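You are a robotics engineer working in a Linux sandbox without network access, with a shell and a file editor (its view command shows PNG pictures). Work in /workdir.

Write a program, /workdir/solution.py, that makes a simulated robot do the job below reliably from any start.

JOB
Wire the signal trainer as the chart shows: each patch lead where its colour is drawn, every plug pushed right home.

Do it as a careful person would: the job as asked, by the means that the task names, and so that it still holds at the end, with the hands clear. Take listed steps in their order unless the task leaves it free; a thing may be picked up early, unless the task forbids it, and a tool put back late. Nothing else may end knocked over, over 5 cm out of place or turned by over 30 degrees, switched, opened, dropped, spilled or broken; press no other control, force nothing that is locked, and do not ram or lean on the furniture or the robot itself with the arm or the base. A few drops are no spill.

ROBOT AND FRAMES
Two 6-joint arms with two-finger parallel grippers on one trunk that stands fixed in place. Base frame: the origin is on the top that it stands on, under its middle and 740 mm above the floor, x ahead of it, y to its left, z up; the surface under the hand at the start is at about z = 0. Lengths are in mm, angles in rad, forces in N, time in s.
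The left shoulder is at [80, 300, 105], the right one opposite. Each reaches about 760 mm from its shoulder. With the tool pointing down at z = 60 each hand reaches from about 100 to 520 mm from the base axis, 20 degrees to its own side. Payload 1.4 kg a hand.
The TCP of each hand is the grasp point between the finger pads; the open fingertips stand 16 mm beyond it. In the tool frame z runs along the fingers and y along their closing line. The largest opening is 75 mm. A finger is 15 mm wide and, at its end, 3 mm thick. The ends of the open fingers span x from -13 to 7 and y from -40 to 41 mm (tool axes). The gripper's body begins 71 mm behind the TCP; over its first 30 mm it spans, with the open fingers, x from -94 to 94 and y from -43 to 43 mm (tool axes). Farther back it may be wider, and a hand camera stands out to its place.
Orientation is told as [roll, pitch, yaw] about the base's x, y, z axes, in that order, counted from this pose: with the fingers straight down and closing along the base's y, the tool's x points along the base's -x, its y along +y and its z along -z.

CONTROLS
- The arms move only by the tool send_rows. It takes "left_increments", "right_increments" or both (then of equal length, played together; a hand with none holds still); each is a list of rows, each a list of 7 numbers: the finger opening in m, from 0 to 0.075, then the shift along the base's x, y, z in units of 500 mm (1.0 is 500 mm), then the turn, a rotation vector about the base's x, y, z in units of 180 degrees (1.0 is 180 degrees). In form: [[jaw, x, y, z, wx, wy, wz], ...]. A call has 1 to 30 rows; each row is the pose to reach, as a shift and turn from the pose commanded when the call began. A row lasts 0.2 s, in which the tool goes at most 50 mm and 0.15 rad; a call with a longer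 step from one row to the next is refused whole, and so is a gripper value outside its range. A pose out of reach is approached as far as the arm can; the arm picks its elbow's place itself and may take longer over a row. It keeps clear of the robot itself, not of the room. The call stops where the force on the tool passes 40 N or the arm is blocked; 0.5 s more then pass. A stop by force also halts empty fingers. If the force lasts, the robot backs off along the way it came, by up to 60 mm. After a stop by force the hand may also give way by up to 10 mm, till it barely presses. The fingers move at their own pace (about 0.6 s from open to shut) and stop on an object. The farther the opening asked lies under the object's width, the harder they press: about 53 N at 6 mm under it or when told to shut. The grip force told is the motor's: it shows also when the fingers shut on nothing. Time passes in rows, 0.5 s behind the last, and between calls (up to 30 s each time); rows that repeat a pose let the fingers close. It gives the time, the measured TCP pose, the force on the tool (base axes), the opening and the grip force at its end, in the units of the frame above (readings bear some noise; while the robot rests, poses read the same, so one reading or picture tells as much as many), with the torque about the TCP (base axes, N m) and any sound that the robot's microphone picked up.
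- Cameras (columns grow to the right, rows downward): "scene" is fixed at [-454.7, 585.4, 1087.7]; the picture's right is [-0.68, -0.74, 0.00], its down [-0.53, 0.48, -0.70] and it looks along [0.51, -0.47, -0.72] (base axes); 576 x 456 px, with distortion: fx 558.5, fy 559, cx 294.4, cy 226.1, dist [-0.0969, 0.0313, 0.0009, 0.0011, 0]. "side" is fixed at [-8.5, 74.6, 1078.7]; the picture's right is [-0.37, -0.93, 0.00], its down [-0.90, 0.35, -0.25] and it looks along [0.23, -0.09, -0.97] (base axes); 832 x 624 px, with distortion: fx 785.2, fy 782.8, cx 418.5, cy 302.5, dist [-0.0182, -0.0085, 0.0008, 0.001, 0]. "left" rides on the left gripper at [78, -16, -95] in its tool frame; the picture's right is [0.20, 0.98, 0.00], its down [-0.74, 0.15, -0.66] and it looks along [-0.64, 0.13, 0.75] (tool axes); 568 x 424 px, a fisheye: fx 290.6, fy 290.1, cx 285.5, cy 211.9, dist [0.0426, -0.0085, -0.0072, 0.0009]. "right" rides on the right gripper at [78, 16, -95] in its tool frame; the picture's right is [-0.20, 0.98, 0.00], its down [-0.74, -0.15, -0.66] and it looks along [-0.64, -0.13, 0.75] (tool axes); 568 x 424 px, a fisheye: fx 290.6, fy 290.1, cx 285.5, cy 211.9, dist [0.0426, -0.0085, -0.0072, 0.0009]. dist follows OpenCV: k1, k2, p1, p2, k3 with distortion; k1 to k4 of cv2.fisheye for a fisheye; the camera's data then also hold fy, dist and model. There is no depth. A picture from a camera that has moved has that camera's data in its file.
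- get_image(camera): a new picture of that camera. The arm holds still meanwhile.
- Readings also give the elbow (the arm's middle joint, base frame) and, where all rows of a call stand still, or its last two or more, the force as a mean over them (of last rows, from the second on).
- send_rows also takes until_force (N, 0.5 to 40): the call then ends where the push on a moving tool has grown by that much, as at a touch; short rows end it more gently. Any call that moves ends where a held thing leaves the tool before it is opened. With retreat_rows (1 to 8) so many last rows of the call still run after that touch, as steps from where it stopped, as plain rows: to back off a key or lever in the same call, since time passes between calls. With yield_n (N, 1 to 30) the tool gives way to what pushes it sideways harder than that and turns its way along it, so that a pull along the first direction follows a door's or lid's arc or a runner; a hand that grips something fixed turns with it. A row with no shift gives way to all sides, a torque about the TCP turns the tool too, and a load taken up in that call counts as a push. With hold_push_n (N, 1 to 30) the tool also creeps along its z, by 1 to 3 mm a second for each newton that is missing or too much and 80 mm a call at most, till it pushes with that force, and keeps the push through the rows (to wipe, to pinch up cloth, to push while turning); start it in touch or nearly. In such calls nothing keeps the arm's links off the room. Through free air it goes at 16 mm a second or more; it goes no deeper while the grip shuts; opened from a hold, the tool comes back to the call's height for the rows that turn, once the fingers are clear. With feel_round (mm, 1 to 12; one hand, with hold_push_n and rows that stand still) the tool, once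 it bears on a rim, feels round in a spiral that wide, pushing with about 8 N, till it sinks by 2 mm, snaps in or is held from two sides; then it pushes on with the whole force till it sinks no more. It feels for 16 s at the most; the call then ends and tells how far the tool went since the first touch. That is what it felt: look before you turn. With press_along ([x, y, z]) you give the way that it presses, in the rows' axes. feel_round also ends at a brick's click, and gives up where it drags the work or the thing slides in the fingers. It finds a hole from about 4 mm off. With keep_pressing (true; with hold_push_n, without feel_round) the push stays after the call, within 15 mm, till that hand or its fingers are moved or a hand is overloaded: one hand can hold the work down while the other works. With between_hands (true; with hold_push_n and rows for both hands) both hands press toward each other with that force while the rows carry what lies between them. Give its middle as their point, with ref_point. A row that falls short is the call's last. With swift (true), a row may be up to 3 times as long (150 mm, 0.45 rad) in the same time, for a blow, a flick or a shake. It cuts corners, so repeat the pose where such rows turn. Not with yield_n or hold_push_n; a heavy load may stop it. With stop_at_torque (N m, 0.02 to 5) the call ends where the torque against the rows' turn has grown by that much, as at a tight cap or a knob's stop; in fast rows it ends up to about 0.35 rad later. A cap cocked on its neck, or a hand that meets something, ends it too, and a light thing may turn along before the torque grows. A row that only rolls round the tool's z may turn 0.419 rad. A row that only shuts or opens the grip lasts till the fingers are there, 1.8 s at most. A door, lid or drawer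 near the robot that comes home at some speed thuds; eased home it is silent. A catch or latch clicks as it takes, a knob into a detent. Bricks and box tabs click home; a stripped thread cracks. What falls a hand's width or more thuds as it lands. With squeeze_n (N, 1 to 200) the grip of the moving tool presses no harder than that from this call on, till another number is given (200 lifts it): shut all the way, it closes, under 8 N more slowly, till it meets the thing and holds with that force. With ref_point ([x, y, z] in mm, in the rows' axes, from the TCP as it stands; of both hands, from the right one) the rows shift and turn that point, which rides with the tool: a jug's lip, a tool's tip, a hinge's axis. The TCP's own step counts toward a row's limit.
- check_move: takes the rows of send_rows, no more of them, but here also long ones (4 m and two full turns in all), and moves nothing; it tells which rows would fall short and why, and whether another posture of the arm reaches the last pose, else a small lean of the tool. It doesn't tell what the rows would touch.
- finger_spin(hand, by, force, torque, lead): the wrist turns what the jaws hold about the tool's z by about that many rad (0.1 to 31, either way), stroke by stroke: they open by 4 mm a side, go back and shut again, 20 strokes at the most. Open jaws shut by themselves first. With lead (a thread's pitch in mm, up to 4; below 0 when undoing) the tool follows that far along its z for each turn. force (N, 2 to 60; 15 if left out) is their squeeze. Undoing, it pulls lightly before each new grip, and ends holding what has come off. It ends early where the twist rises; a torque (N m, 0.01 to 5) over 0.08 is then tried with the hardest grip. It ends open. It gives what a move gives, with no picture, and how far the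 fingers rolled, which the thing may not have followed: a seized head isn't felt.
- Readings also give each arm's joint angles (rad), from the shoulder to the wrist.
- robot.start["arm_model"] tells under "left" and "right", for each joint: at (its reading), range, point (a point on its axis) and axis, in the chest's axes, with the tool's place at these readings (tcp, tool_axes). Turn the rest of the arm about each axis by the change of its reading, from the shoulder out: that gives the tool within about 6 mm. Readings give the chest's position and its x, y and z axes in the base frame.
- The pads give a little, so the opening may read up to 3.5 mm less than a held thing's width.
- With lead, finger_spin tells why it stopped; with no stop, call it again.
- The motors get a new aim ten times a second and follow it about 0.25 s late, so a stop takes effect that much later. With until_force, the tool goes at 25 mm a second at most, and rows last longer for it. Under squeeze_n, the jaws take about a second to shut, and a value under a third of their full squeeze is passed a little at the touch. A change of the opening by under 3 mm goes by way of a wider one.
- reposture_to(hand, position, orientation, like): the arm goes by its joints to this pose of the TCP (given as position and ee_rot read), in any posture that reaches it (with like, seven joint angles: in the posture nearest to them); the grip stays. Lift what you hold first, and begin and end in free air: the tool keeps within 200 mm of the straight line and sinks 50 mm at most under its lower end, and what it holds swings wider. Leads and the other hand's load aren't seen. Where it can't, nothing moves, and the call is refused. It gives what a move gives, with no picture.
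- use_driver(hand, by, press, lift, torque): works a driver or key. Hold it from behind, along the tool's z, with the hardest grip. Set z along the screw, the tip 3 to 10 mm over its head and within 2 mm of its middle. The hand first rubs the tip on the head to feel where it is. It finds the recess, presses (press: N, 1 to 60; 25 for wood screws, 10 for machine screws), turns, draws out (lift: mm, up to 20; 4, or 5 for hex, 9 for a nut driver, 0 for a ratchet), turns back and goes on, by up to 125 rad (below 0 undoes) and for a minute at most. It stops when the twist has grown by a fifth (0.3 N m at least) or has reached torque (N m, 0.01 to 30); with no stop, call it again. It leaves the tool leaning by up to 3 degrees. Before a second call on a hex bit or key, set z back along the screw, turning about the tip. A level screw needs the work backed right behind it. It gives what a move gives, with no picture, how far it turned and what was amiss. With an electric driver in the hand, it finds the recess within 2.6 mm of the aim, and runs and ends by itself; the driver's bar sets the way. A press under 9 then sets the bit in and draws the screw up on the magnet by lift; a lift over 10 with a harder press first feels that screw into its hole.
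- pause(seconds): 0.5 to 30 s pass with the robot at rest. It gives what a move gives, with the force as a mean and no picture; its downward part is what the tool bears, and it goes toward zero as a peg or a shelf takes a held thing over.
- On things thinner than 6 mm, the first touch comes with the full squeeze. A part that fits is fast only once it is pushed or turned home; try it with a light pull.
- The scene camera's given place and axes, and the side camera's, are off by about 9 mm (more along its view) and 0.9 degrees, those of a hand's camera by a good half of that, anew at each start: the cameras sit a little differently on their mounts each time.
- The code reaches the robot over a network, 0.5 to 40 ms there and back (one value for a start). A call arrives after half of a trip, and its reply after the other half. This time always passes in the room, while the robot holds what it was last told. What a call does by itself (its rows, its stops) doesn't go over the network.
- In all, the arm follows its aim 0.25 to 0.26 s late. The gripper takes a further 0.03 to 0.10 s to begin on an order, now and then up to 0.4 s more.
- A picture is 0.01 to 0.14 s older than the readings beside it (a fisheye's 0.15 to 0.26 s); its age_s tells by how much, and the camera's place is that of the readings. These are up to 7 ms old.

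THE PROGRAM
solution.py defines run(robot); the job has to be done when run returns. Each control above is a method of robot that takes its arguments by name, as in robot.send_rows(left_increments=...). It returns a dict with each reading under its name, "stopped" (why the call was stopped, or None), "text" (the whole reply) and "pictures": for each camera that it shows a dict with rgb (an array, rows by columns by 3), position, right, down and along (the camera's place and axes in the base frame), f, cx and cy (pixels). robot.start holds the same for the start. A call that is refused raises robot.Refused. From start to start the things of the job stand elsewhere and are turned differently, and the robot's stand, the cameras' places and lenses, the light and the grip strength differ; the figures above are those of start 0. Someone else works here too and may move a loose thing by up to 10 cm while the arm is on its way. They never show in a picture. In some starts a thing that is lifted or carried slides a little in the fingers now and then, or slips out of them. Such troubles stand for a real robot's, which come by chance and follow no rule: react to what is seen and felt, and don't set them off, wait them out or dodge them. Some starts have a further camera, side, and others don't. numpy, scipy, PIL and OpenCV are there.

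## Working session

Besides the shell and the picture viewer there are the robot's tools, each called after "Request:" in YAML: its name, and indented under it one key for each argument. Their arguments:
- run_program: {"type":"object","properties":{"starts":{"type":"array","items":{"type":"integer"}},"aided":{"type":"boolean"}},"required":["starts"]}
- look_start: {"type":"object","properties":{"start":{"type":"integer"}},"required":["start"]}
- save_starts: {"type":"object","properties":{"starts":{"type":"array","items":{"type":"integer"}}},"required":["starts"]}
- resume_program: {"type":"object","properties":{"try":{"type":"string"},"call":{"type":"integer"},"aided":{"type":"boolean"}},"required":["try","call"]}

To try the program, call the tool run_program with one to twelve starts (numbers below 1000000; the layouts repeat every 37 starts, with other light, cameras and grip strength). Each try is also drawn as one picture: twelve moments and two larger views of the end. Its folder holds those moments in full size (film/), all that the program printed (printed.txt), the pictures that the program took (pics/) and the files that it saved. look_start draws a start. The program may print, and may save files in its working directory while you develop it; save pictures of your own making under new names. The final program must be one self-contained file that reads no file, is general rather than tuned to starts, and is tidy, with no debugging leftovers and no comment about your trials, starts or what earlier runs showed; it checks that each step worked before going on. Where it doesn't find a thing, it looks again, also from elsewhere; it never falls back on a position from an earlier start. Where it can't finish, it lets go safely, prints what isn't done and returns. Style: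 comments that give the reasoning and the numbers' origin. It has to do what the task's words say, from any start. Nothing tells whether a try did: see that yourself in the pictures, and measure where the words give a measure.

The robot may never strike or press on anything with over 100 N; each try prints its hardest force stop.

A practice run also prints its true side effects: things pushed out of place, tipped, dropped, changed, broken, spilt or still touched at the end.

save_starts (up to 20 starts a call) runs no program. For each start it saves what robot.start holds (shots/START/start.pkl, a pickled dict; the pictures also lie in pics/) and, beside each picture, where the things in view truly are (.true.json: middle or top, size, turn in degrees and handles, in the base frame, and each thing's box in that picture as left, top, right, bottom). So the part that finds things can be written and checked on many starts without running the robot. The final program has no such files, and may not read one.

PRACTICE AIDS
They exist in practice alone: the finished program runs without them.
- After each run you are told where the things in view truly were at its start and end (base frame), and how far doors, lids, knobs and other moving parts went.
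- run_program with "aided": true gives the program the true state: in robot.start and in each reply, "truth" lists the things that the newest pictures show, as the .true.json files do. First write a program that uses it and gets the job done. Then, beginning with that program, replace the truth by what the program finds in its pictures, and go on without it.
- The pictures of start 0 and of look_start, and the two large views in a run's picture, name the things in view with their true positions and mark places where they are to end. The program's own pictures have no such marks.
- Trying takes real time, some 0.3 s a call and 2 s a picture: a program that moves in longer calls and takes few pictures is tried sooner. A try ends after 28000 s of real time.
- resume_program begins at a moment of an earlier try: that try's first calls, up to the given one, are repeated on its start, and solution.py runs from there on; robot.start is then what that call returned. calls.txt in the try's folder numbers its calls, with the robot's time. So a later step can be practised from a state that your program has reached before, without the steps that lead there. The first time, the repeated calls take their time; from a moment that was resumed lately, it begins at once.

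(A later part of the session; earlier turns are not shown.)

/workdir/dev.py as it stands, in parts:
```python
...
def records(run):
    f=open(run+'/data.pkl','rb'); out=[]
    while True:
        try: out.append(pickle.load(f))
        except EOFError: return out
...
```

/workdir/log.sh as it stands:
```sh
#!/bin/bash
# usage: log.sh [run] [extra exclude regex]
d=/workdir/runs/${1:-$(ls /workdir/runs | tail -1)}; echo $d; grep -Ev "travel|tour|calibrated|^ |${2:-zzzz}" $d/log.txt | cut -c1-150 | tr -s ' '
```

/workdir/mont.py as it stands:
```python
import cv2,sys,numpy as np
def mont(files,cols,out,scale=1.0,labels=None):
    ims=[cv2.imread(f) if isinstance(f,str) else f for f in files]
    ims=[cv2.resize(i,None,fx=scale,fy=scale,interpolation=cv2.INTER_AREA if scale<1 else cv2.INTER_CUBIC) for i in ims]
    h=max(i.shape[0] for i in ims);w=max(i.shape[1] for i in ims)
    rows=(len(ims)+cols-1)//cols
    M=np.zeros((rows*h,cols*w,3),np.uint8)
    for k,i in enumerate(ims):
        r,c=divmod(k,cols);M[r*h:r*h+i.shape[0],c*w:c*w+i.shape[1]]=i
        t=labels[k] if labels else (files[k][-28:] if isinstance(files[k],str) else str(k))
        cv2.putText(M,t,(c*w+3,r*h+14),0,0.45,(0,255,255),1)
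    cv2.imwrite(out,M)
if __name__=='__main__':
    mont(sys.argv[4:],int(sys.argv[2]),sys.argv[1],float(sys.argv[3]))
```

Request:
run_program:
  starts: [1,3,9,13]
  aided: true

```text
start 1: the program ran to its end; ended at 1329 s after 619 calls; force stops 0; side effects: none; picture: runs/033_start1/film.png
truly, at the start (base frame, mm): red patch lead middle [233.0, 291.0, 3.0]; red banana plug middle [213.0, 189.0, 6.0], turned -96.0 degrees; red banana plug middle [253.0, 189.0, 6.0], turned -98.0 degrees; green patch lead middle [181.0, -274.0, 3.0]; green banana plug middle [213.0, -176.0, 6.0], turned -110.0 degrees; green banana plug middle [248.0, -196.0, 6.0], turned -119.0 degrees; yellow patch lead middle [321.0, 248.0, 3.0]; yellow banana plug middle [301.0, 147.0, 6.0], turned -75.0 degrees; yellow banana plug middle [341.0, 147.0, 6.0], turned -93.0 degrees; white patch lead middle [303.0, -342.0, 3.0]; white banana plug middle [290.0, -240.0, 6.0], turned -84.0 degrees; white banana plug middle [330.0, -242.0, 6.0], turned -93.0 degrees; blue patch lead middle [408.0, 271.0, 3.0]; blue banana plug middle [389.0, 169.0, 6.0], turned -93.0 degrees; blue banana plug middle [429.0, 169.0, 6.0], turned -85.0 degrees; black patch lead middle [475.0, -384.0, 3.0]
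truly, at the end (base frame, mm): red patch lead middle [362.0, 13.0, 80.0]; red banana plug middle [350.0, -34.0, 60.0], turned -146.0 degrees; red banana plug middle [418.0, 70.0, 60.0], turned 160.0 degrees; green patch lead middle [378.0, -1.0, 90.0]; green banana plug middle [417.0, -1.0, 60.0], turned -113.0 degrees; green banana plug middle [350.0, -72.0, 60.0], turned 60.0 degrees; yellow patch lead middle [288.0, 31.0, 51.0]; yellow banana plug middle [297.0, 126.0, 6.0], turned 166.0 degrees; yellow banana plug middle [351.0, 61.0, 60.0], turned 133.0 degrees; white patch lead middle [281.0, -105.0, 66.0]; white banana plug middle [276.0, -201.0, 6.0], turned -2.0 degrees; white banana plug middle [350.0, -129.0, 60.0], turned 31.0 degrees; blue patch lead middle [385.0, -74.0, 71.0]; blue banana plug middle [350.0, 23.0, 60.0], turned 179.0 degrees; blue banana plug middle [387.0, -181.0, 66.0], turned 43.0 degrees; black patch lead middle [346.0, -143.0, 84.0]

start 3: the program ran to its end; ended at 1191 s after 566 calls; force stops 0; side effects: none; picture: runs/033_start3/film.png
truly, at the start (base frame, mm): red patch lead middle [169.0, -90.0, 3.0]; red banana plug middle [130.0, -186.0, 6.0], turned -107.0 degrees; red banana plug middle [169.0, -194.0, 6.0], turned -109.0 degrees; green patch lead middle [144.0, -611.0, 3.0]; green banana plug middle [88.0, -524.0, 6.0], turned -59.0 degrees; green banana plug middle [125.0, -509.0, 6.0], turned -68.0 degrees; yellow patch lead middle [287.0, -18.0, 3.0]; yellow banana plug middle [257.0, -117.0, 6.0], turned -80.0 degrees; yellow banana plug middle [297.0, -121.0, 6.0], turned -99.0 degrees; white patch lead middle [263.0, -662.0, 3.0]; white banana plug middle [257.0, -558.0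, 6.0], turned -89.0 degrees; white banana plug middle [297.0, -564.0, 6.0], turned -98.0 degrees; blue patch lead middle [368.0, -24.0, 3.0]; blue banana plug middle [338.0, -123.0, 6.0], turned -99.0 degrees; blue banana plug middle [378.0, -127.0, 6.0], turned -91.0 degrees; black patch lead middle [424.0, -678.0, 3.0]
truly, at the end (base frame, mm): red patch lead middle [378.0, -323.0, 76.0]; red banana plug middle [365.0, -235.0, 60.0], turned -1.0 degrees; red banana plug middle [301.0, -341.0, 60.0], turned -1.0 degrees; green patch lead middle [292.0, -319.0, 83.0]; green banana plug middle [302.0, -379.0, 60.0], turned -150.0 degrees; green banana plug middle [367.0, -305.0, 60.0], turned -100.0 degrees; yellow patch lead middle [365.0, -291.0, 79.0]; yellow banana plug middle [368.0, -340.0, 60.0], turned -124.0 degrees; yellow banana plug middle [298.0, -246.0, 60.0], turned 7.0 degrees; white patch lead middle [366.0, -454.0, 80.0]; white banana plug middle [304.0, -436.0, 60.0], turned -91.0 degrees; white banana plug middle [342.0, -449.0, 56.0], turned 151.0 degrees; blue patch lead middle [358.0, -350.0, 98.0]; blue banana plug middle [299.0, -284.0, 60.0], turned -58.0 degrees; blue banana plug middle [372.0, -445.0, 60.0], turned 153.0 degrees; black patch lead middle [381.0, -559.0, 56.0]

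start 9: the program ran to its end; ended at 1214 s after 617 calls; force stops 1, the hardest at 40 N; side effects: none; picture: runs/033_start9/film.png
truly, at the start (base frame, mm): red patch lead middle [272.0, -25.0, 3.0]; red banana plug middle [270.0, -128.0, 6.0], turned -85.0 degrees; red banana plug middle [310.0, -121.0, 6.0], turned -87.0 degrees; green patch lead middle [206.0, -569.0, 3.0]; green banana plug middle [184.0, -468.0, 6.0], turned -79.0 degrees; green banana plug middle [224.0, -467.0, 6.0], turned -88.0 degrees; yellow patch lead middle [384.0, -29.0, 3.0]; yellow banana plug middle [362.0, -131.0, 6.0], turned -76.0 degrees; yellow banana plug middle [402.0, -132.0, 6.0], turned -95.0 degrees; white patch lead middle [302.0, -635.0, 3.0]; white banana plug middle [308.0, -532.0, 6.0], turned -95.0 degrees; white banana plug middle [347.0, -542.0, 6.0], turned -104.0 degrees; blue patch lead middle [563.0, -22.0, 3.0]; blue banana plug middle [501.0, -104.0, 6.0], turned -119.0 degrees; blue banana plug middle [536.0, -122.0, 6.0], turned -111.0 degrees; black patch lead middle [487.0, -679.0, 3.0]
truly, at the end (base frame, mm): red patch lead middle [432.0, -194.0, 43.0]; red banana plug middle [471.0, -227.0, 60.0], turned -79.0 degrees; red banana plug middle [370.0, -180.0, 6.0], turned 154.0 degrees; green patch lead middle [459.0, -308.0, 75.0]; green banana plug middle [471.0, -297.0, 62.0], turned 3.0 degrees; green banana plug middle [403.0, -368.0, 60.0], turned 171.0 degrees; yellow patch lead middle [420.0, -308.0, 68.0]; yellow banana plug middle [404.0, -235.0, 60.0], turned 10.0 degrees; yellow banana plug middle [506.0, -355.0, 58.0], turned -164.0 degrees; white patch lead middle [449.0, -478.0, 51.0]; white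 banana plug middle [342.0, -503.0, 6.0], turned -90.0 degrees; white banana plug middle [403.0, -425.0, 60.0], turned -179.0 degrees; blue patch lead middle [448.0, -211.0, 65.0]; blue banana plug middle [404.0, -273.0, 60.0], turned -4.0 degrees; blue banana plug middle [549.0, -152.0, 6.0], turned -85.0 degrees; black patch lead middle [415.0, -449.0, 92.0]

start 13: the program ran to its end; ended at 1270 s after 653 calls; force stops 2, the hardest at 40 N; side effects: none; picture: runs/033_start13/film.png
truly, at the start (base frame, mm): red patch lead middle [187.0, -144.0, 3.0]; red banana plug middle [165.0, -245.0, 6.0], turned -97.0 degrees; red banana plug middle [205.0, -246.0, 6.0], turned -99.0 degrees; green patch lead middle [285.0, -712.0, 3.0]; green banana plug middle [229.0, -625.0, 6.0], turned -59.0 degrees; green banana plug middle [266.0, -610.0, 6.0], turned -68.0 degrees; yellow patch lead middle [400.0, -66.0, 4.0]; yellow banana plug middle [373.0, -167.0, 6.0], turned -44.0 degrees; yellow banana plug middle [413.0, -167.0, 6.0], turned 79.0 degrees; white patch lead middle [421.0, -719.0, 3.0]; white banana plug middle [371.0, -629.0, 6.0], turned -63.0 degrees; white banana plug middle [409.0, -617.0, 6.0], turned -72.0 degrees; blue patch lead middle [453.0, -66.0, 4.0]; blue banana plug middle [453.0, -167.0, 6.0], turned 14.0 degrees; blue banana plug middle [492.0, -164.0, 6.0], turned -60.0 degrees; black patch lead middle [495.0, -727.0, 3.0]
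truly, at the end (base frame, mm): red patch lead middle [390.0, -332.0, 68.0]; red banana plug middle [331.0, -243.0, 20.0], turned -13.0 degrees; red banana plug middle [320.0, -382.0, 60.0], turned 3.0 degrees; green patch lead middle [390.0, -399.0, 78.0]; green banana plug middle [388.0, -350.0, 60.0], turned -88.0 degrees; green banana plug middle [319.0, -420.0, 60.0], turned 177.0 degrees; yellow patch lead middle [350.0, -329.0, 74.0]; yellow banana plug middle [322.0, -287.0, 60.0], turned -3.0 degrees; yellow banana plug middle [387.0, -385.0, 60.0], turned -107.0 degrees; white patch lead middle [347.0, -417.0, 136.0]; white banana plug middle [317.0, -477.0, 60.0], turned 178.0 degrees; white banana plug middle [385.0, -455.0, 60.0], turned -177.0 degrees; blue patch lead middle [260.0, -388.0, 81.0]; blue banana plug middle [321.0, -324.0, 64.0], turned -148.0 degrees; blue banana plug middle [242.0, -371.0, 7.0], turned -93.0 degrees; black patch lead middle [303.0, -545.0, 84.0]
```

```bash
cd /workdir; for s in 1 3 9 13; do ./log.sh 033_start$s | grep -E "PLAN|SETBACK|snap|pop|STOP|runs" | sed 's/== PLAN //; s/SETBACK/XX/; s/cost/c/; s/slant/s/' | cut -c1-90; grep CHECKP runs/033_start$s/log.txt | tail -1; done
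```

```text
/workdir/runs/033_start1
[53] red 0 left c 1.75 s -50.14 at [-164.9 245.1 5.5]
[74] heard snap
[74] press 22.0 [ -4.1 1.9 -23.4] [ 1.9 -0.8 21.2] snap
[80] red 10 left c 3.94 s 59.87 at [-199.7 233.5 4.6]
[143] heard snap
[143] press 22.0 [ -2.5 -0.9 -18.7] [ 1.6 -3. 22.3] snap
[149] yellow 8 left c 1.49 s -55.0 at [-75.9 204.3 6.6]
[171] heard snap
[171] press 22.0 [ -4.2 4.8 -21.7] [ 1.1 -1.8 20.8] snap
[177] XX the yellow plug lies where the hands cannot take it
[185] XX the yellow plug lies where the hands cannot take it
[192] XX the yellow plug lies where the hands cannot take it
[199] XX the yellow plug lies where the hands cannot take it
[204] blue 9 left c 1.75 s -49.96 at [-28.3 227.4 6.5]
[246] heard snap
[246] press 30.0 [ -2.3 4.4 -24. ] [ 2.3 -2.1 24.1] snap
[255] blue 6 right c 6.35 s -54.93 at [ -6.8 202. 5.7]
[291] XX the plug did not go home
[317] XX no loose blue plug was found
[340] XX no loose blue plug was found
[363] XX no loose blue plug was found
[370] green 11 right c 1.16 s -50.02 at [-171.1 -146.3 6.2]
[406] heard snap
[406] press 22.0 [ -4.5 -3.5 -20.9] [ 1.2 0.2 19.9] snap
[418] green 2 right c 1.49 s -43.43 at [-182.3 -73.2 16.6]
[429] XX no clear way for the right arm
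[441] green 2 right c 4.19 s 60.35 at [-166.8 -87.3 10.5]
[472] heard snap
[472] press 30.0 [ -5.3 -4.8 -23.9] [-0.3 0.4 23.3] snap
[478] white 12 right c 1.05 s -54.9 at [ -88. -192.5 6.7]
[504] heard snap
[504] press 22.0 [ -2.7 -1.7 -17.5] [ 1. 2.4 19.4] snap
[516] XX the white plug lies where the hands cannot take it
[523] XX the white plug lies where the hands cannot take it
[530] XX the white plug lies where the hands cannot take it
[535] XX the white plug lies where the hands cannot take it
[541] black 7 right c 1.4 s -55.03 at [ 31.7 -234.8 5.8]
[579] heard snap
[579] press 22.0 [ -5. -2.7 -17.9] [-0.5 -0.4 20.9] snap
[585] black 13 right c 4.3 s -50.02 at [ 57.5 -205.3 5.5]
[614] heard snap
[614] press 22.0 [ -1.7 1.4 -18.1] [ 1.2 1. 21.1] snap
[583] CHECKPOINT black t 1251.9 wall 1505.12 moves,pics [1318.   115.6] cpu 72.09
/workdir/runs/033_start3
[27] red 10 right c 1.44 s 59.7 at [-194.4 172.6 6. ]
[45] heard snap
[45] press 22.0 [ -0.3 -0.5 -17.5] [-2.8 1.3 18.7] snap
[55] red 0 right c 6.83 s 74.93 at [-146.7 167.4 6.7]
[99] heard snap
[99] press 22.0 [ -4.1 -0.5 -16.1] [ 0.9 1. 22.7] snap
[105] yellow 8 right c 2.27 s 64.83 at [-64.8 241.2 6.7]
[127] heard snap
[127] press 22.0 [ -1. 0.7 -17.6] [-1.7 -0.9 20. ] snap
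[133] yellow 3 right c 3.29 s 64.51 at [-128.3 234. 6.5]
[141] STOP stopped in row 19 (right hand): the held thing left the tool; the commanded pos
[142] XX the plug slipped from the fingers
[149] yellow 3 right c 2.88 s 75.01 at [-72.4 223.5 6.1]
[196] heard snap
[196] press 22.0 [ -0.5 0.6 -16.4] [ 0.6 -1. 21.1] snap
[202] blue 9 right c 2.88 s 70.05 at [-22.7 238.4 6.3]
[223] heard snap
[223] press 22.0 [ -0.6 -0.6 -16.7] [ 2.1 0.4 19.2] snap
[232] blue 6 right c 6.53 s -70.06 at [ 40.2 196. 6. ]
[247] XX the right arm was held up on its way
[255] blue 6 right c 4.02 s -50.0 at [ 15.3 164.2 8.2]
[276] heard snap
[276] press 22.0 [ -1.5 0.3 -20.6] [-1.4 -0.6 17.7] snap
[282] green 11 right c 2.47 s 64.37 at [-247. -146.3 6.6]
[310] XX the plug did not go home
[318] green 11 right c 1.64 s 59.81 at [-207.8 -124.5 6.2]
[336] heard snap
[336] press 22.0 [ -1.5 0.5 -16.5] [ 1. 0. 21.5] snap
[346] green 2 right c 7.46 s -85.01 at [-150.1 -183.5 6. ]
[368] heard snap
[368] press 22.0 [ -0.4 -1.2 -18.9] [ 0.6 -2.1 19.7] snap
[374] white 12 right c 3.09 s 74.84 at [ -79.5 -208.2 6.7]
[406] XX the plug did not go home
[411] white 12 right c 5.18 s 79.83 at [-113.7 -179.9 6.6]
[439] heard snap
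[439] press 22.0 [ -3.2 -1.5 -16.3] [ 1.1 -0.2 21.4] snap
[475] white 5 right c 14.47 s -49.0 at [-208.2 480.9 24. ]
[481] XX the plug was not gripped squarely
[485] XX the right arm was held up on its way
[489] XX the right arm was held up on its way
[496] black 7 right c 4.6 s 90.1 at [ 14.9 -227. 5.3]
[521] heard snap
[521] press 22.0 [ -0.3 -0.9 -19.9] [-1.6 0.4 19.5] snap
[535] XX the black plug lies where the hands cannot take it
[544] XX the black plug lies where the hands cannot take it
[553] XX the black plug lies where the hands cannot take it
[562] XX the black plug lies where the hands cannot take it
[556] CHECKPOINT black t 1166.2 wall 1488.66 moves,pics [1342.4   90.5] cpu 55.53
/workdir/runs/033_start9
[25] red 0 right c 1.72 s 59.91 at [-162.8 230.3 6.2]
[107] XX the pin did not find socket 24 V
[115] red 0 right c 1.35 s 59.83 at [-134.1 200.8 6.2]
[152] heard snap
[152] press 22.0 [ -2.1 2.1 -18.1] [ 1.7 0.1 20.3] snap
[162] red 10 right c 5.42 s -69.93 at [-87.9 204.9 5.9]
[174] XX the plug was not gripped squarely
[181] red 10 right c 5.41 s -69.99 at [-86.4 208.9 6.7]
[193] STOP stopped in row 1 (right hand): the held thing left the tool; the commanded pose
[193] XX the plug slipped from the fingers
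[202] red 10 right c 1.22 s 59.95 at [-158. 149.1 7.8]
[231] XX the plug did not go home
[239] yellow 8 right c 3.02 s 57.54 at [-62.3 224.3 9. ]
[247] XX the plug was not gripped squarely
[252] yellow 8 right c 2.31 s 59.47 at [-82.3 227. 7. ]
[285] heard snap
[285] press 22.0 [ -1.1 0.9 -17.6] [-0.1 0.6 17.8] snap
[297] yellow 3 right c 8.18 s -68.21 at [ -5.2 164.5 15.2]
[302] STOP stopped in row 2 (right hand): the force on the tool passed its limit at 40 N (
[332] XX the plug did not go home
[349] XX no loose yellow plug was found
[366] XX no loose yellow plug was found
[371] blue 9 right c 7.12 s 95.02 at [ 32.2 251. 5.5]
[391] heard snap
[391] press 22.0 [ -1. 1.1 -16.7] [-0.3 0.2 21.4] snap
[397] XX the blue plug lies where the hands cannot take it
[402] XX the blue plug lies where the hands cannot take it
[407] XX the blue plug lies where the hands cannot take it
[412] XX the blue plug lies where the hands cannot take it
[417] green 11 right c 1.97 s 59.88 at [-246.7 -121.9 6.4]
[438] heard snap
[438] press 22.0 [ 0.1 0.1 -20.3] [ 0.4 -1.3 20.1] snap
[446] green 2 right c 10.08 s -89.74 at [-172.7 -150.4 6.7]
[476] heard snap
[476] press 34.0 [ -4.7 1.1 -27.1] [ 3.3 -0.3 26.4] snap
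[482] white 12 right c 2.04 s 60.07 at [-123.8 -196.7 6.3]
[517] heard snap
[517] press 30.0 [ -3.6 3.1 -20.9] [ 1. -0.6 25.6] snap
[527] XX the white plug lies where the hands cannot take it
[532] XX the white plug lies where the hands cannot take it
[537] XX the white plug lies where the hands cannot take it
[542] XX the white plug lies where the hands cannot take it
[547] black 7 right c 6.69 s 90.02 at [ -19. -236.4 5.6]
[574] heard snap
[574] press 22.0 [ -0. 0.7 -21.3] [-1.5 0.6 21.4] snap
[582] black 13 right c 6.98 s -37.73 at [ 53.8 -194.2 7.4]
[612] heard snap
[612] press 22.0 [ -4.4 2.1 -21.9] [ 2.1 -1.4 17.5] snap
[578] CHECKPOINT black t 1139.2 wall 1496.65 moves,pics [1361.9   88. ] cpu 46.36
/workdir/runs/033_start13
[26] red 10 right c 1.4 s 60.04 at [-185.3 155.5 5.8]
[54] heard snap
[54] press 22.0 [ -0.4 0.6 -16.9] [ 1.4 -0.4 21.3] snap
[64] red 0 right c 7.22 s 69.72 at [-145.6 161.3 6.9]
[68] STOP stopped in row 2 (right hand): the force on the tool passed its limit at 40 N (t
[72] STOP stopped in row 18 (right hand): the held thing left the tool; the commanded pose
[73] XX the plug slipped from the fingers
[80] red 0 right c 3.68 s 75.03 at [-99.5 182.2 6.2]
[94] XX the plug was not gripped squarely
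[102] red 0 right c 3.59 s 75.06 at [-92.4 182.2 6.9]
[114] XX the plug was not gripped squarely
[122] red 0 right c 3.8 s 74.98 at [-76.7 179.1 7.1]
[134] XX the plug was not gripped squarely
[140] yellow 8 right c 2.3 s 60.06 at [-19.1 239.1 6.7]
[158] heard snap
[158] press 22.0 [ -1.4 1.4 -16.3] [-0.2 -1. 20.8] snap
[166] yellow 3 right c 1.95 s -50.32 at [ 87.2 185.5 7.4]
[206] heard snap
[206] press 22.0 [ 1.1 0.4 -18. ] [ 2.5 -1.5 19.5] snap
[213] blue 9 right c 3.85 s -54.79 at [ 92.3 235.4 6.3]
[219] XX the plug was not gripped squarely
[226] blue 9 right c 8.34 s -53.33 at [108.6 214.5 10.3]
[234] STOP stopped in row 21 (right hand): the held thing left the tool; the commanded pos
[235] XX the plug slipped from the fingers
[240] blue 9 right c 2.97 s -50.09 at [108.2 196. 6.1]
[280] heard snap
[280] press 30.0 [ -2.3 1.4 -21.3] [ 2.6 -0.1 27.4] snap
[294] blue 6 right c 1.13 s -51.14 at [-27.8 198.7 13.2]
[328] heard snap
[328] press 22.0 [ 0.2 -0.9 -19.6] [ 1.4 0.1 15.6] snap
[334] green 11 right c 3.93 s 84.85 at [-112.6 -217.2 6.4]
[350] heard pop
[356] press 8 [-0.4 0.4 -5.6] [ 2. 0.5 18.1] pop
[365] heard snap
[365] press 22.0 [ 0.3 1.6 -16.3] [-0.9 0.6 19.9] popsnap
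[373] green 2 right c 5.55 s -53.03 at [-126.9 -194.7 11.4]
[411] heard snap
[411] press 22.0 [ -1.1 0. -17.5] [ 0.9 1.2 21.3] snap
[417] white 12 right c 5.93 s 94.87 at [ -8. -232.3 7.7]
[444] heard snap
[444] press 30.0 [ 0.8 -0.9 -21. ] [ 0.1 -0.7 25.8] snap
[453] white 5 right c 14.7 s -85.02 at [ 50.2 -157.2 7.4]
[477] heard snap
[477] press 22.0 [ -1.2 -0.4 -18.6] [ 0.7 -1.9 21.3] snap
[485] black 7 right c 11.57 s 105.99 at [ 84.1 -230.4 6. ]
[572] XX the plug did not go home
[577] black 7 right c 3.14 s -49.93 at [ 122.4 -215.8 4.4]
[612] heard snap
[612] press 22.0 [ 0.8 0.1 -19.5] [-1.1 0.8 19.6] snap
[635] STOP stopped in row 8 (right hand): the force on the tool passed its limit at 40 N (
[635] XX the right arm was held up on its way
[642] XX the black plug lies where the hands cannot take it
[649] XX the black plug lies where the hands cannot take it
[645] CHECKPOINT black t 1249.3 wall 1701.15 moves,pics [1558.7   90. ] cpu 52.85
```

```bash
cd /workdir && cat > seg.sh <<'E'
#!/bin/bash
# usage: seg.sh run from to [exclude]
awk -F'[][]' -v a=$2 -v b=$3 '/^\[/{if($2+0>=a&&$2+0<=b)print}' /workdir/runs/$1/log.txt | grep -Ev "CHECKP|${4:-zzzz}" | tr -s ' ' | sed 's/\[ /[/g; s/\. / /g; s/\.\]/]/g' | cut -c1-140
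E
chmod +x seg.sh; ./seg.sh 033_start1 255 291 travel; echo; ./seg.sh 033_start3 282 310 travel; echo;  ./seg.sh 033_start3 374 406 travel
```

```text
[255] plugs blue q0.80! [-7 202 6] 25
[255] plans right M 6.3
[255] == PLAN blue 6 right cost 6.35 slant -54.93 at [-6.8 202 5.7]
[258] down [-0.1 -1.3 -3.3] [6.4 10.5 5.2]
[260] gripped [0.6 0.7 -3 ] 11.1 16.7
[262] gripped [1.1 0.3 -3 ] 11.5 6.8
[266] pivot 3.69 short 9.16 4.93 11.7 7.0
[267] pivot 4.89 short 7.2 2.98 11.5 6.4
[268] pivot 6.09 short 5.51 0.63 11.5 7.0
[269] pivot 7.29 short 0.6 -4.6 11.8 8.2
[270] pivoted at [-131.3 94.5 83.2] wound, spare [155.6 149 ]
[271] held [10 0 13.6] 15 -> [10.6 0.2 14 ] 14 q 0.21 w 11.5 truth [8 -0.2 13.5] -29
[273] right hand out of reach, approached as far as the arm can row 23 (row 23: joint 4 at its end (1 is at the shoulder); short by 5.0 mm a
[274] hover [0.2 2.6 -10.2] side -55.3 wound, spare [164.9 55.3]
[275] held [10.6 0.2 14 ] 14 -> [11.5 0.5 14.8] 16 q 0.25 w 10.8 truth [1.1 2.1 13.7] 54
[275] sight 6 tip-hole [0.5 -0.3 8.4] mouth-kin [0.2 0.5 0.6]
[279] peck 0.39 [-1.3 -1.1 -10.3] [-8 -3.3 -1.8]
[280] press 22.0 [-1.8 -0 -17.1] [1.5 -0.1 20.5] 
[284] press 30.0 [-8.3 -2.5 -36.2] [1.7 1.2 21.1] 
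[288] press 34.0 [-9.1 -5.4 -41.1] [0.1 -0.2 26.6] 
[291] SETBACK the plug did not go home

[282] plugs green q0.77! [-247 -146 7] 110 q0.77 [-285 -160 8] 111
[282] plans right P 2.5 right P 4.0
[282] == PLAN green 11 right cost 2.47 slant 64.37 at [-247 -146.3 6.6]
[285] down [-0.9 1 0.5] [2.2 -2.3 8.2]
[287] gripped [-3.1 -0.3 0.6] 11.8 7.6
[290] pivot 3.92 short -12.66 1.31 11.9 6.0
[291] pivoted at [-112 -141.7 84.3] wound, spare [-46.3 275 ]
[292] held [-5.8 0 18.4] 15 -> [-4.1 -2.3 18.2] 14 q 0.35 w 11.8 truth [-10.4 -2.3 16.5] 19
[294] hover [2.5 0.5 -0.7] side 119.98 wound, spare [-64.6 275 ]
[295] held [-4.1 -2.3 18.2] 14 -> [-4.1 -2.7 18.2] 14 q 0.24 w 10.9 truth [-7.4 -1 14 ] -9
[295] sight 11 tip-hole [1.8 0.3 19.2] mouth-kin [0 -0.1 0.1]
[298] peck 0.43 [-3 0.1 -7.9] [-3.3 2.9 7.9]
[299] press 22.0 [-5.5 1.1 -12.2] [0 -0.2 23.1] 
[303] press 30.0 [-5.9 1.2 -14.1] [-0.1 1.5 29.4] 
[307] press 34.0 [-17.5 16.7 -30.5] [-0.4 0.4 22.5] 
[310] SETBACK the plug did not go home

[374] plugs white q0.88! [-79 -208 7] 80 q0.82! [-120 -202 6] 80
[374] plans right P 3.1 right P 3.4
[374] == PLAN white 12 right cost 3.09 slant 74.84 at [-79.5 -208.2 6.7]
[377] down [0.3 -1.1 -2.8] [2.2 -3.2 6.9]
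[379] gripped [-2.6 0.3 -2.6] 11.4 19.0
[381] gripped [-2.3 -0.2 -2.4] 11.8 8.0
[385] pivot 4.01 short -11.94 1.34 12.0 6.0
[386] pivoted at [-31.6 -140.4 84.9] wound, spare [-25 275]
[387] held [-7 0 19.2] 15 -> [-3.4 -2.5 19.8] 13 q 0.21 w 11.8 truth [-13.9 -1.9 18.5] 24
[389] hover [-0.6 -1.8 -1.2] side 188.94 wound, spare [-109.6 275 ]
[390] held [-3.4 -2.5 19.8] 13 -> [-3.7 -2.7 19.5] 11 q 0.2 w 10.9 truth [-9.1 -0.5 17.8] -12
[390] sight 12 tip-hole [0.2 -1.7 18.7] mouth-kin [0.4 -0 0.5]
[394] peck 0.52 [-1.9 1.6 -7 ] [-5.3 0.5 6.8]
[395] press 22.0 [-23.1 -0.2 -24.9] [-2.8 -1 14.9] 
[399] press 30.0 [-25.5 1.3 -36.6] [1.1 -0.9 21.8] 
[403] press 34.0 [-27.3 5.4 -40.7] [0.7 -0.6 28.4] 
[406] SETBACK the plug did not go home
```

```bash
cd /workdir && python3 - <<'E'
from dev import *
ims=[];L=[]
for s,ns in[(3,[282,292,295,374,387,390]),(1,[271,275])]:
    V={r[0]:r[2] for r in records(f'runs/033_start{s}') if r[1]=='view'}
    for n in ns:
        ims.append(cv2.imdecode(V[n].rgb,1)[60:380,110:460,::-1].copy()); L.append(f'{s}:{n}')
mont(ims,4,'v/a.png',1.1,labels=L)
E
```

```text
(no output)
```

View /workdir/v/a.png

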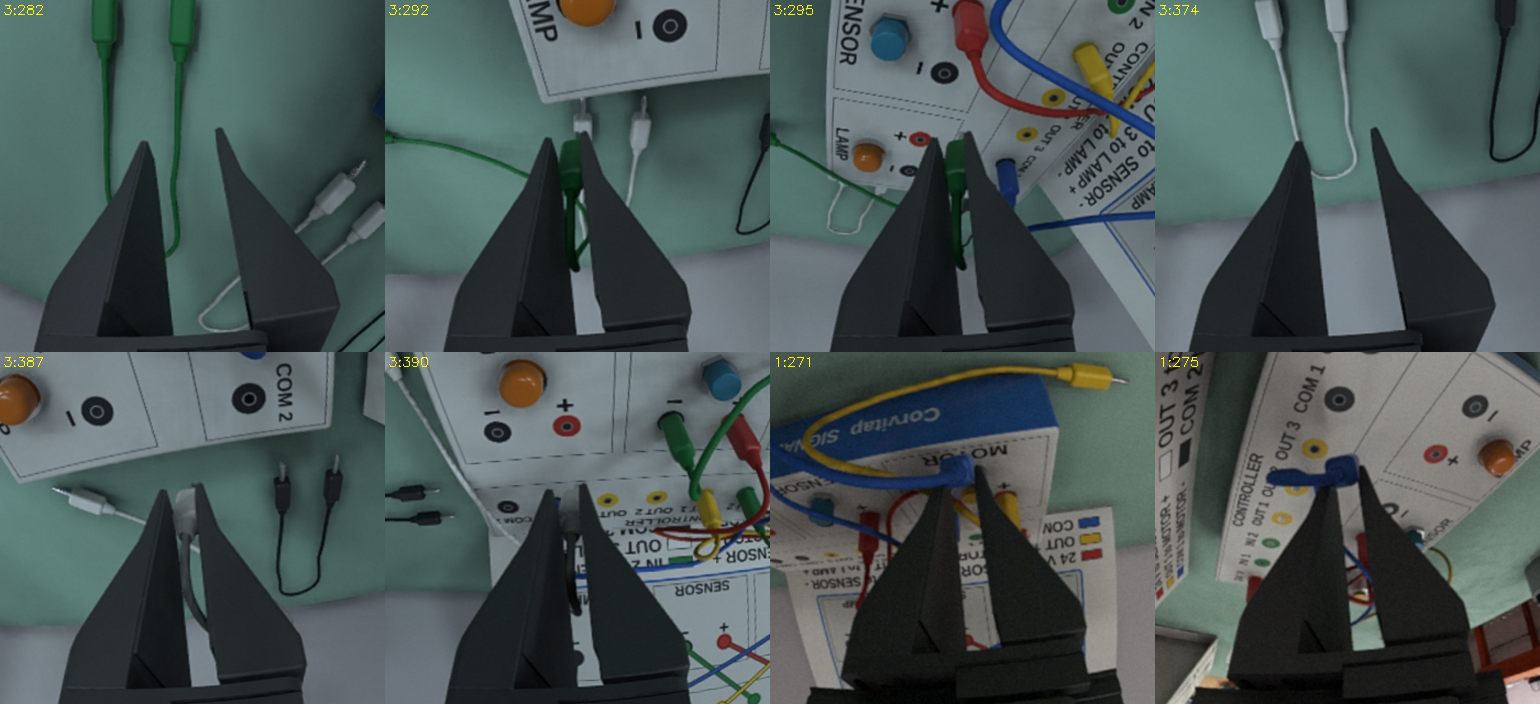

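```bash
cd /workdir && X="travel|plans|PLAN"; ./seg.sh 033_start9 163 193 $X; echo; ./seg.sh 033_start9 240 247 $X; echo;  ./seg.sh 033_start9 297 303 "plans"; echo; ./seg.sh 033_start13 64 94 plans;  ./seg.sh 033_start13 213 235 $X; echo; ./seg.sh 033_start3 133 142 $X
```

```text
[165] down [-1 0.3 6.6] [2.3 -1.3 12.9]
[167] gripped [3.2 2.3 6.3] 16.4 3.1
[169] gripped [3.6 2.1 6.4] 16.4 3.4
[171] gripped [3.7 2.1 6.6] 16.4 2.5
[173] gripped [3.9 2.2 6.7] 16.4 2.3
[174] SETBACK the plug was not gripped squarely
[179] plugs red q0.77! [-86 209 6] 119
[181] plugs red q0.79! [-86 209 7] 120
[184] down [-0.8 -1.1 7.9] [1.2 -0.6 14 ]
[186] gripped [2.5 -0 4.9] 11.2 19.2
[188] gripped [2.9 -0.1 4.4] 11.5 7.8
[192] pivot 3.79 short -12.18 -5.03 11.2 0.1
[193] STOP stopped in row 1 (right hand): the held thing left the tool; the commanded pose 
[193] pivoted at [-129.7 125.7 82.9] wound, spare [150 123.9]
[193] SETBACK the plug slipped from the fingers

[242] down [-0.2 -0.4 11 ] [-1 3.8 10.9]
[244] gripped [1.7 -2.3 8.7] 0.0 45.2
[246] gripped [1.3 -2.3 10.1] 0.0 0.1
[247] SETBACK the plug was not gripped squarely

[297] plugs yellow q0.66! [-5 164 15] 147 d32 r-5
[297] == PLAN yellow 3 right cost 8.18 slant -68.21 at [-5.2 164.5 15.2]
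[297] travel right way 2 spare 0 to [465 -177.7 57.8]
[301] down [-3.2 -2.1 26.9] [-3.9 5.8 27 ]
[302] STOP stopped in row 2 (right hand): the force on the tool passed its limit at 40 N (t
[303] gripped [-0.5 2.7 -11.5] 11.5 6.4

[64] plugs red q0.84! [-146 161 7] 177
[64] == PLAN red 0 right cost 7.22 slant 69.72 at [-145.6 161.3 6.9]
[64] travel right way 2 spare 0 to [258.4 -228.9 46.3]
[67] down [0.2 0.2 4.6] [2.5 -0.6 12.3]
[68] STOP stopped in row 2 (right hand): the force on the tool passed its limit at 40 N (t
[69] gripped [-0.4 -0.7 4.1] 11.4 7.0
[70] travel right way 2 spare 0 to [286.3 -223.1 72.6]
[72] STOP stopped in row 18 (right hand): the held thing left the tool; the commanded pose
[72] pivot 3.56 short -14.75 0.74 0.0 14.1
[73] pivoted at [-112 141.1 84.3] wound, spare [-165 57.3]
[73] SETBACK the plug slipped from the fingers
[76] travel right way 1 spare 0 to [155.3 -194.3 156.1]
[78] plugs red q0.61 [-98 183 6] -178
[78] travel right way 1 spare 0 to [337 -213.6 101.6]
[80] plugs red q0.87! [-100 182 6] -178 q0.40 [103 -117 8] 40 d2 r27 q0.35 [128 -75 8] -101 d2 r-23
[80] == PLAN red 0 right cost 3.68 slant 75.03 at [-99.5 182.2 6.2]
[80] travel right way 1 spare 0 to [304.9 -211.5 46.4]
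[83] down [0.7 2.2 1.6] [3.5 1.1 9.8]
[85] gripped [0.9 5.4 0.2] 11.4 30.8
[87] gripped [1.2 1.2 1.1] 15.6 5.7
[89] gripped [1.2 1.2 1 ] 15.6 5.1
[91] gripped [1.3 1 1 ] 15.6 5.2
[93] gripped [1.2 1 1.1] 15.6 5.2
[94] SETBACK the plug was not gripped squarely
[213] plugs blue q0.83! [101 214 6] 36 q0.80! [92 235 6] 34 q0.49 [-50 139 7] 9 d1 r-8 q0.40 [-18 154 6] -132
[216] down [0.6 -0.3 -0.6] [0.9 -0.6 7.6]
[218] gripped [1.5 0.4 -0.5] 0.0 0.0
[219] SETBACK the plug was not gripped squarely
[224] plugs blue q0.64 [115 202 7] 30 q0.58 [110 214 8] 25 d-10 r-3
[226] plugs blue q0.58! [112 203 10] 26 d7 r-2 q0.58! [109 215 10] 21 d7 r-1 q0.49 [6 148 8] -144 d-7 r-4 q0.38 [90 188 7] -152
[229] down [-1.2 -0 5.7] [1.5 0.1 9.7]
[231] gripped [4.6 -0.1 6.8] 11.4 6.8
[234] STOP stopped in row 21 (right hand): the held thing left the tool; the commanded pose
[234] pivot 3.52 short -10.16 -0.33 0.0 22.8
[235] pivoted at [22 147.1 83.8] wound, spare [13.2 275 ]
[235] SETBACK the plug slipped from the fingers

[133] plugs yellow q0.84! [-128 234 7] 149 q0.43 [-115 224 7] -46 d-5 r-2
[136] down [-0.7 0.1 -0.8] [1.5 -0.8 8.1]
[138] gripped [-1.3 -1.6 -0.4] 11.8 7.6
[141] STOP stopped in row 19 (right hand): the held thing left the tool; the commanded pose
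[141] pivot 3.69 short -11.79 3.39 0.0 9.1
[142] pivoted at [-112 141.6 84.3] wound, spare [-138.5 151.9]
[142] SETBACK the plug slipped from the fingers
```

```bash
cd /workdir && cat > pv.py <<'E'
from dev import *
import sys
# usage: pv.py run cols scale start:call ...   crops of views about the best plug sighting
run,cols,sc=sys.argv[1],int(sys.argv[2]),float(sys.argv[3]); ims=[];L=[];C={}
for a in sys.argv[4:]:
    s,n=a.split(':'); n=int(n)
    if s not in C: C[s]={r[0]:r[2] for r in records(f'runs/{run}_start{s}') if r[1]=='view'}
    n=max(k for k in C[s] if k<=n)
    ims.append(cv2.imdecode(C[s][n].rgb,1)[0:290,110:460,::-1].copy()); L.append(f'{s}:{n}')
mont(ims,cols,'v/a.png',sc,labels=L)
E
python3 pv.py 033 4 1.1 9:162 9:181 9:239 9:297 13:64 13:80 13:213 13:226 3:133 1:177 1:516 9:397
```

```text
(no output)
```

View /workdir/v/a.png

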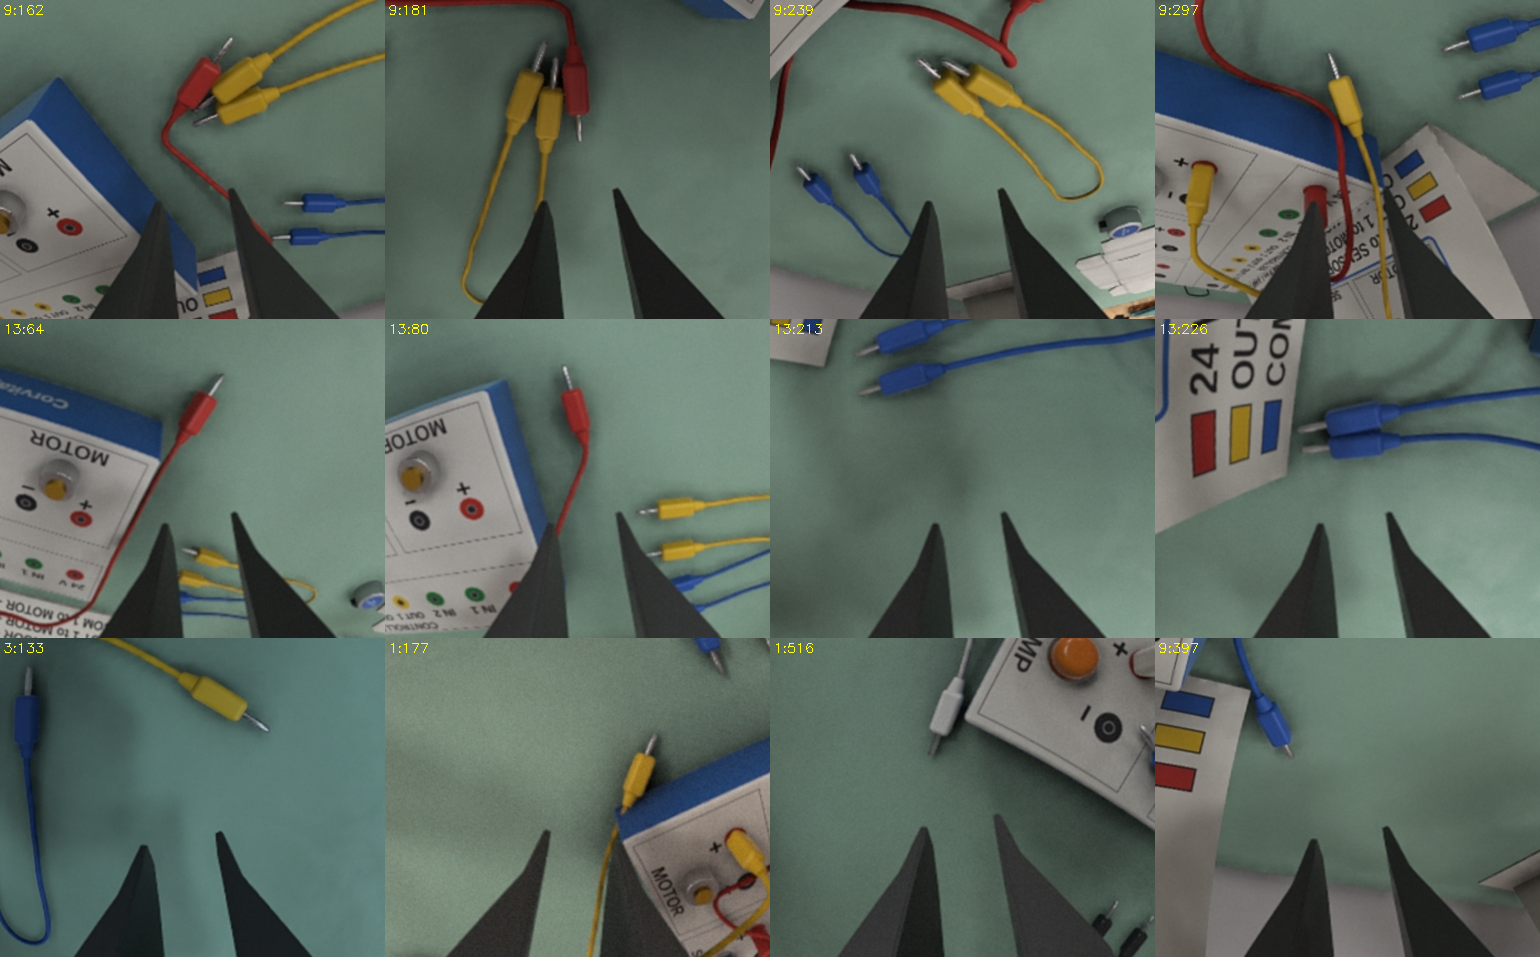

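```bash
cd /workdir && ./seg.sh 033_start9 25 107 "travel|plans|sight|gripped" | cut -c1-100| head -50; for s in 1 3 9 13; do awk '/PLAN/{if(n)printf "%s%s%d ",c,w,n; n=0; c=substr($4,1,2); w=($10>0)?"P":"M"} /peck/{n++} END{printf "%s%s%d\n",c,w,n}' runs/033_start$s/log.txt; done; grep -h HOME runs/033_start*/log.txt | sed 's/.*HOME grip//; s/tip err//' | tr -s ' ' | paste - - - | cut -c1-170
```

```text
[25] plugs red q0.86! [-163 230 6] -79 q0.82! [-203 222 6] -80
[25] == PLAN red 0 right cost 1.72 slant 59.91 at [-162.8 230.3 6.2]
[28] down [-0.6 -1.2 1.8] [-0.3 0.3 7.2]
[33] pivot 3.79 short -12.18 -2.4 12.1 5.9
[34] pivoted at [-112 142.2 84 ] wound, spare [21.2 275 ]
[35] held [-5.3 0 18 ] 15 -> [-9.2 -0.6 16 ] 15 q 0.47 w 11.8 truth [-9.8 1.7 16.6] 15
[37] hover [-0.3 0.7 0.4] side -169.06 wound, spare [117.2 275 ]
[38] held [-9.2 -0.6 16 ] 15 -> [-9.7 0 16.1] 13 q 0.28 w 10.8 truth [-9.2 -1.7 15.1] -4
[45] peck 1.97 [-3.6 -1.2 -3.7] [-6.6 -0.6 4.2]
[46] press 8 [-3.8 -0.3 -4.7] [4 0.7 14.8] 
[49] held [-7.5 0.4 12.3] 13 -> [-6.3 0.6 13.3] 14 q 0.33 w 10.8 truth [-11.6 -2.2 16.4] 28
[53] peck 0.25 [-1 0.7 -2 ] [-2.8 -1.6 2.8]
[54] press 8 [-1.2 0.9 -2.9] [4.2 1 11.8] 
[57] held [-5.3 0.7 11.5] 14 -> [-8.1 1.3 9.7] 13 q 0.3 w 10.8 truth [-8.7 -1.8 15.3] -4
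[60] peck 0.43 [-0.5 0.2 1.6] [-3.3 0.6 5.2]
[63] held [-9.6 1 12.1] 13 -> [-8.2 1.1 13.2] 14 q 0.28 w 10.8 truth [-11.1 -2.1 15.8] 30
[69] peck 0.34 [-0.6 0.7 -1.8] [-7.7 -2.6 1.2]
[70] press 8 [-3.4 -0.2 -2.9] [4.3 1.3 11.5] 
[73] held [-7.3 1.3 11.7] 14 -> [-9 1.4 10.4] 13 q 0.29 w 10.8 truth [-8.7 -2.8 15.5] -4
[80] peck 0.8 [0.2 0.1 0.6] [-7.9 -1.3 6.1]
[83] held [-9.8 1.2 11.7] 13 -> [-10.9 1.4 10.6] 12 q 0.47 w 10.8 truth [-10.9 -2.8 16.1] 26
[86] peck 0.39 [0.2 0.2 1.3] [-3.5 0.9 3.8]
[89] held [-12.2 1.2 12.7] 12 -> [-11.7 0.9 12.2] 10 q 0.38 w 10.8 truth [-8.9 -2.7 15.5] -4
[92] peck 0.47 [-0.8 1.2 -0.1] [-8.9 -2.6 3.9]
[95] held [-12 0.9 12.7] 10 -> [-12.2 0.6 12.1] 9 q 0.46 w 10.8 truth [-8.8 -1.7 15.8] -4
[98] peck 0.53 [-0.9 -0.2 -2.3] [-2.6 0.1 3.2]
[99] press 8 [-6.1 -0.5 -5 ] [5.5 -0.2 12.3] 
[102] held [-10.9 0.8 10 ] 9 -> [-10.1 1.3 10 ] 7 q 0.38 w 10.8 truth [-9 -2.5 14.6] -4
[105] peck 0.27 [0 0.9 2.3] [-7.6 -2.1 5.1]
[107] SETBACK the pin did not find socket 24 V
reM1 reP6 yeM1 blM3 blM1 grM2 grP2 whM2 blM3 blM2
reP1 reP4 yeP1 yeP4 blP1 blM1 grP1 grP1 grM1 whP1 whP2 blP1
reP9 reP3 reP1 yeP2 yeM1 blP1 grP1 grM1 whP2 blP1 blM2
reP2 yeP1 yeM3 blM2 blM1 grP2 grM2 whP1 whM1 blP7 blM2
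 [10.8 -0.2 15. ] 29 side 0 [-2. 1.1 1.9]	 [-7. -0.1 21.8] 2 side 0 [ 0.4 -0.9 -2.9]	 [11.3 -0.4 15.3] 24 side 0 [ 0.1 0.4 -0.2]
 [14. -0.3 15.5] 26 side 0 [-2.6 0.2 -0.1]	 [11. 0.5 11. ] 30 side 0 [-0.2 -0.7 -1. ]	 [-11.8 0.4 20. ] 18 side 0 [ 1. 0.3 -1.2]
 [ 9.2 0.6 12.2] 20 side 0 [ 0.1 0.3 -2. ]	 [ 9.4 0.3 11.4] 23 side 1 [ 1.3 -1.6 -4.1]	 [ 9.1 -0.6 12. ] 26 side 2 [-1. -0.7 -0.6]
 [-7.8 1.3 13.6] 10 side -2 [ 0.1 0.5 -1.6]	 [-8.1 0.5 17.6] 5 side 0 [ 1.1 0.1 -1.4]	 [10.3 0.7 9.4] 7 side 0 [-0.5 -0.1 -0.2]
 [12.5 0.6 10.6] 21 side 1 [-2. -0.4 -0.3]	 [ 4.4 1. 11.2] 19 side -1 [-1.4 -0.1 1.2]	 [-5.4 1.1 16.3] 14 side -1 [-0.8 0.9 -1.8]
 [ 4.5 -0.2 8.8] 19 side 3 [-0. -1.2 -1.1]	 [-8.5 0.6 15. ] 1 side -1 [-1.1 -0.5 1.8]	 [10.4 1. 10.2] 20 side -1 [-0.7 -0.4 0.3]
 [-9.6 0.4 12.7] 1 side -1 [ 0.3 0.3 -0.4]	 [-10.4 -0.4 23.2] 9 side 1 [ 1.6 0.8 -4. ]	 [-9.5 -0.1 14.4] 7 side 0 [-0.2 0.1 -0.3]
 [-15.2 -0.7 18.2] -1 side 1 [ 1.5 0.4 -3.1]	 [-9.3 -1.2 16.2] 2 side 3 [ 0.4 -0.6 -1.1]	 [ 8.5 -0.1 12.5] 24 side 0 [-1.9 -0.7 2.1]
 [-11.4 -0.9 14. ] 7 side 2 [ 0.8 -0.5 -1.7]	 [ 9.3 -1.2 9.3] 20 side 2 [-1.2 0. 0.3]	 [-9.7 0.3 19.6] 0 side -1 [ 2.1 -0.2 -2.5]
 [-10.6 0.4 11.6] 7 side 0 [ 0.7 0.4 -2.4]	 [-11.7 0.2 15.1] 3 side 0 [ 1. 0.1 -1.6]	 [-11.4 0.4 18. ] -1 side 0 [ 0.9 -0. -2.5]
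 [-10.1 0.2 13.6] 4 side 0 [-0.7 -0.1 1.2]	 [6. 0.4 7.8] 23 side 0 [-2.5 -0.2 0.4]	 [-11.1 0.2 17.1] 9 side 0 [ 1.3 0.9 -1.8]
 [-5.4 0.2 16.3] 15 side 0 [-2.2 0.5 0.3]	 [ 7.3 0.4 11.3] 31 side 0 [-0.4 0. 0.2]	
```

```bash
cd /workdir && python3 mont.py v/a.png 13 0.55 $(for s in 1 3 9 13; do ls runs/033_start$s/held_*png | awk 'NR%2==1' | head -26; done) 2>&1 | tail -1; ls runs/033_start*/held_*png | wc -l
```

```text
137
```

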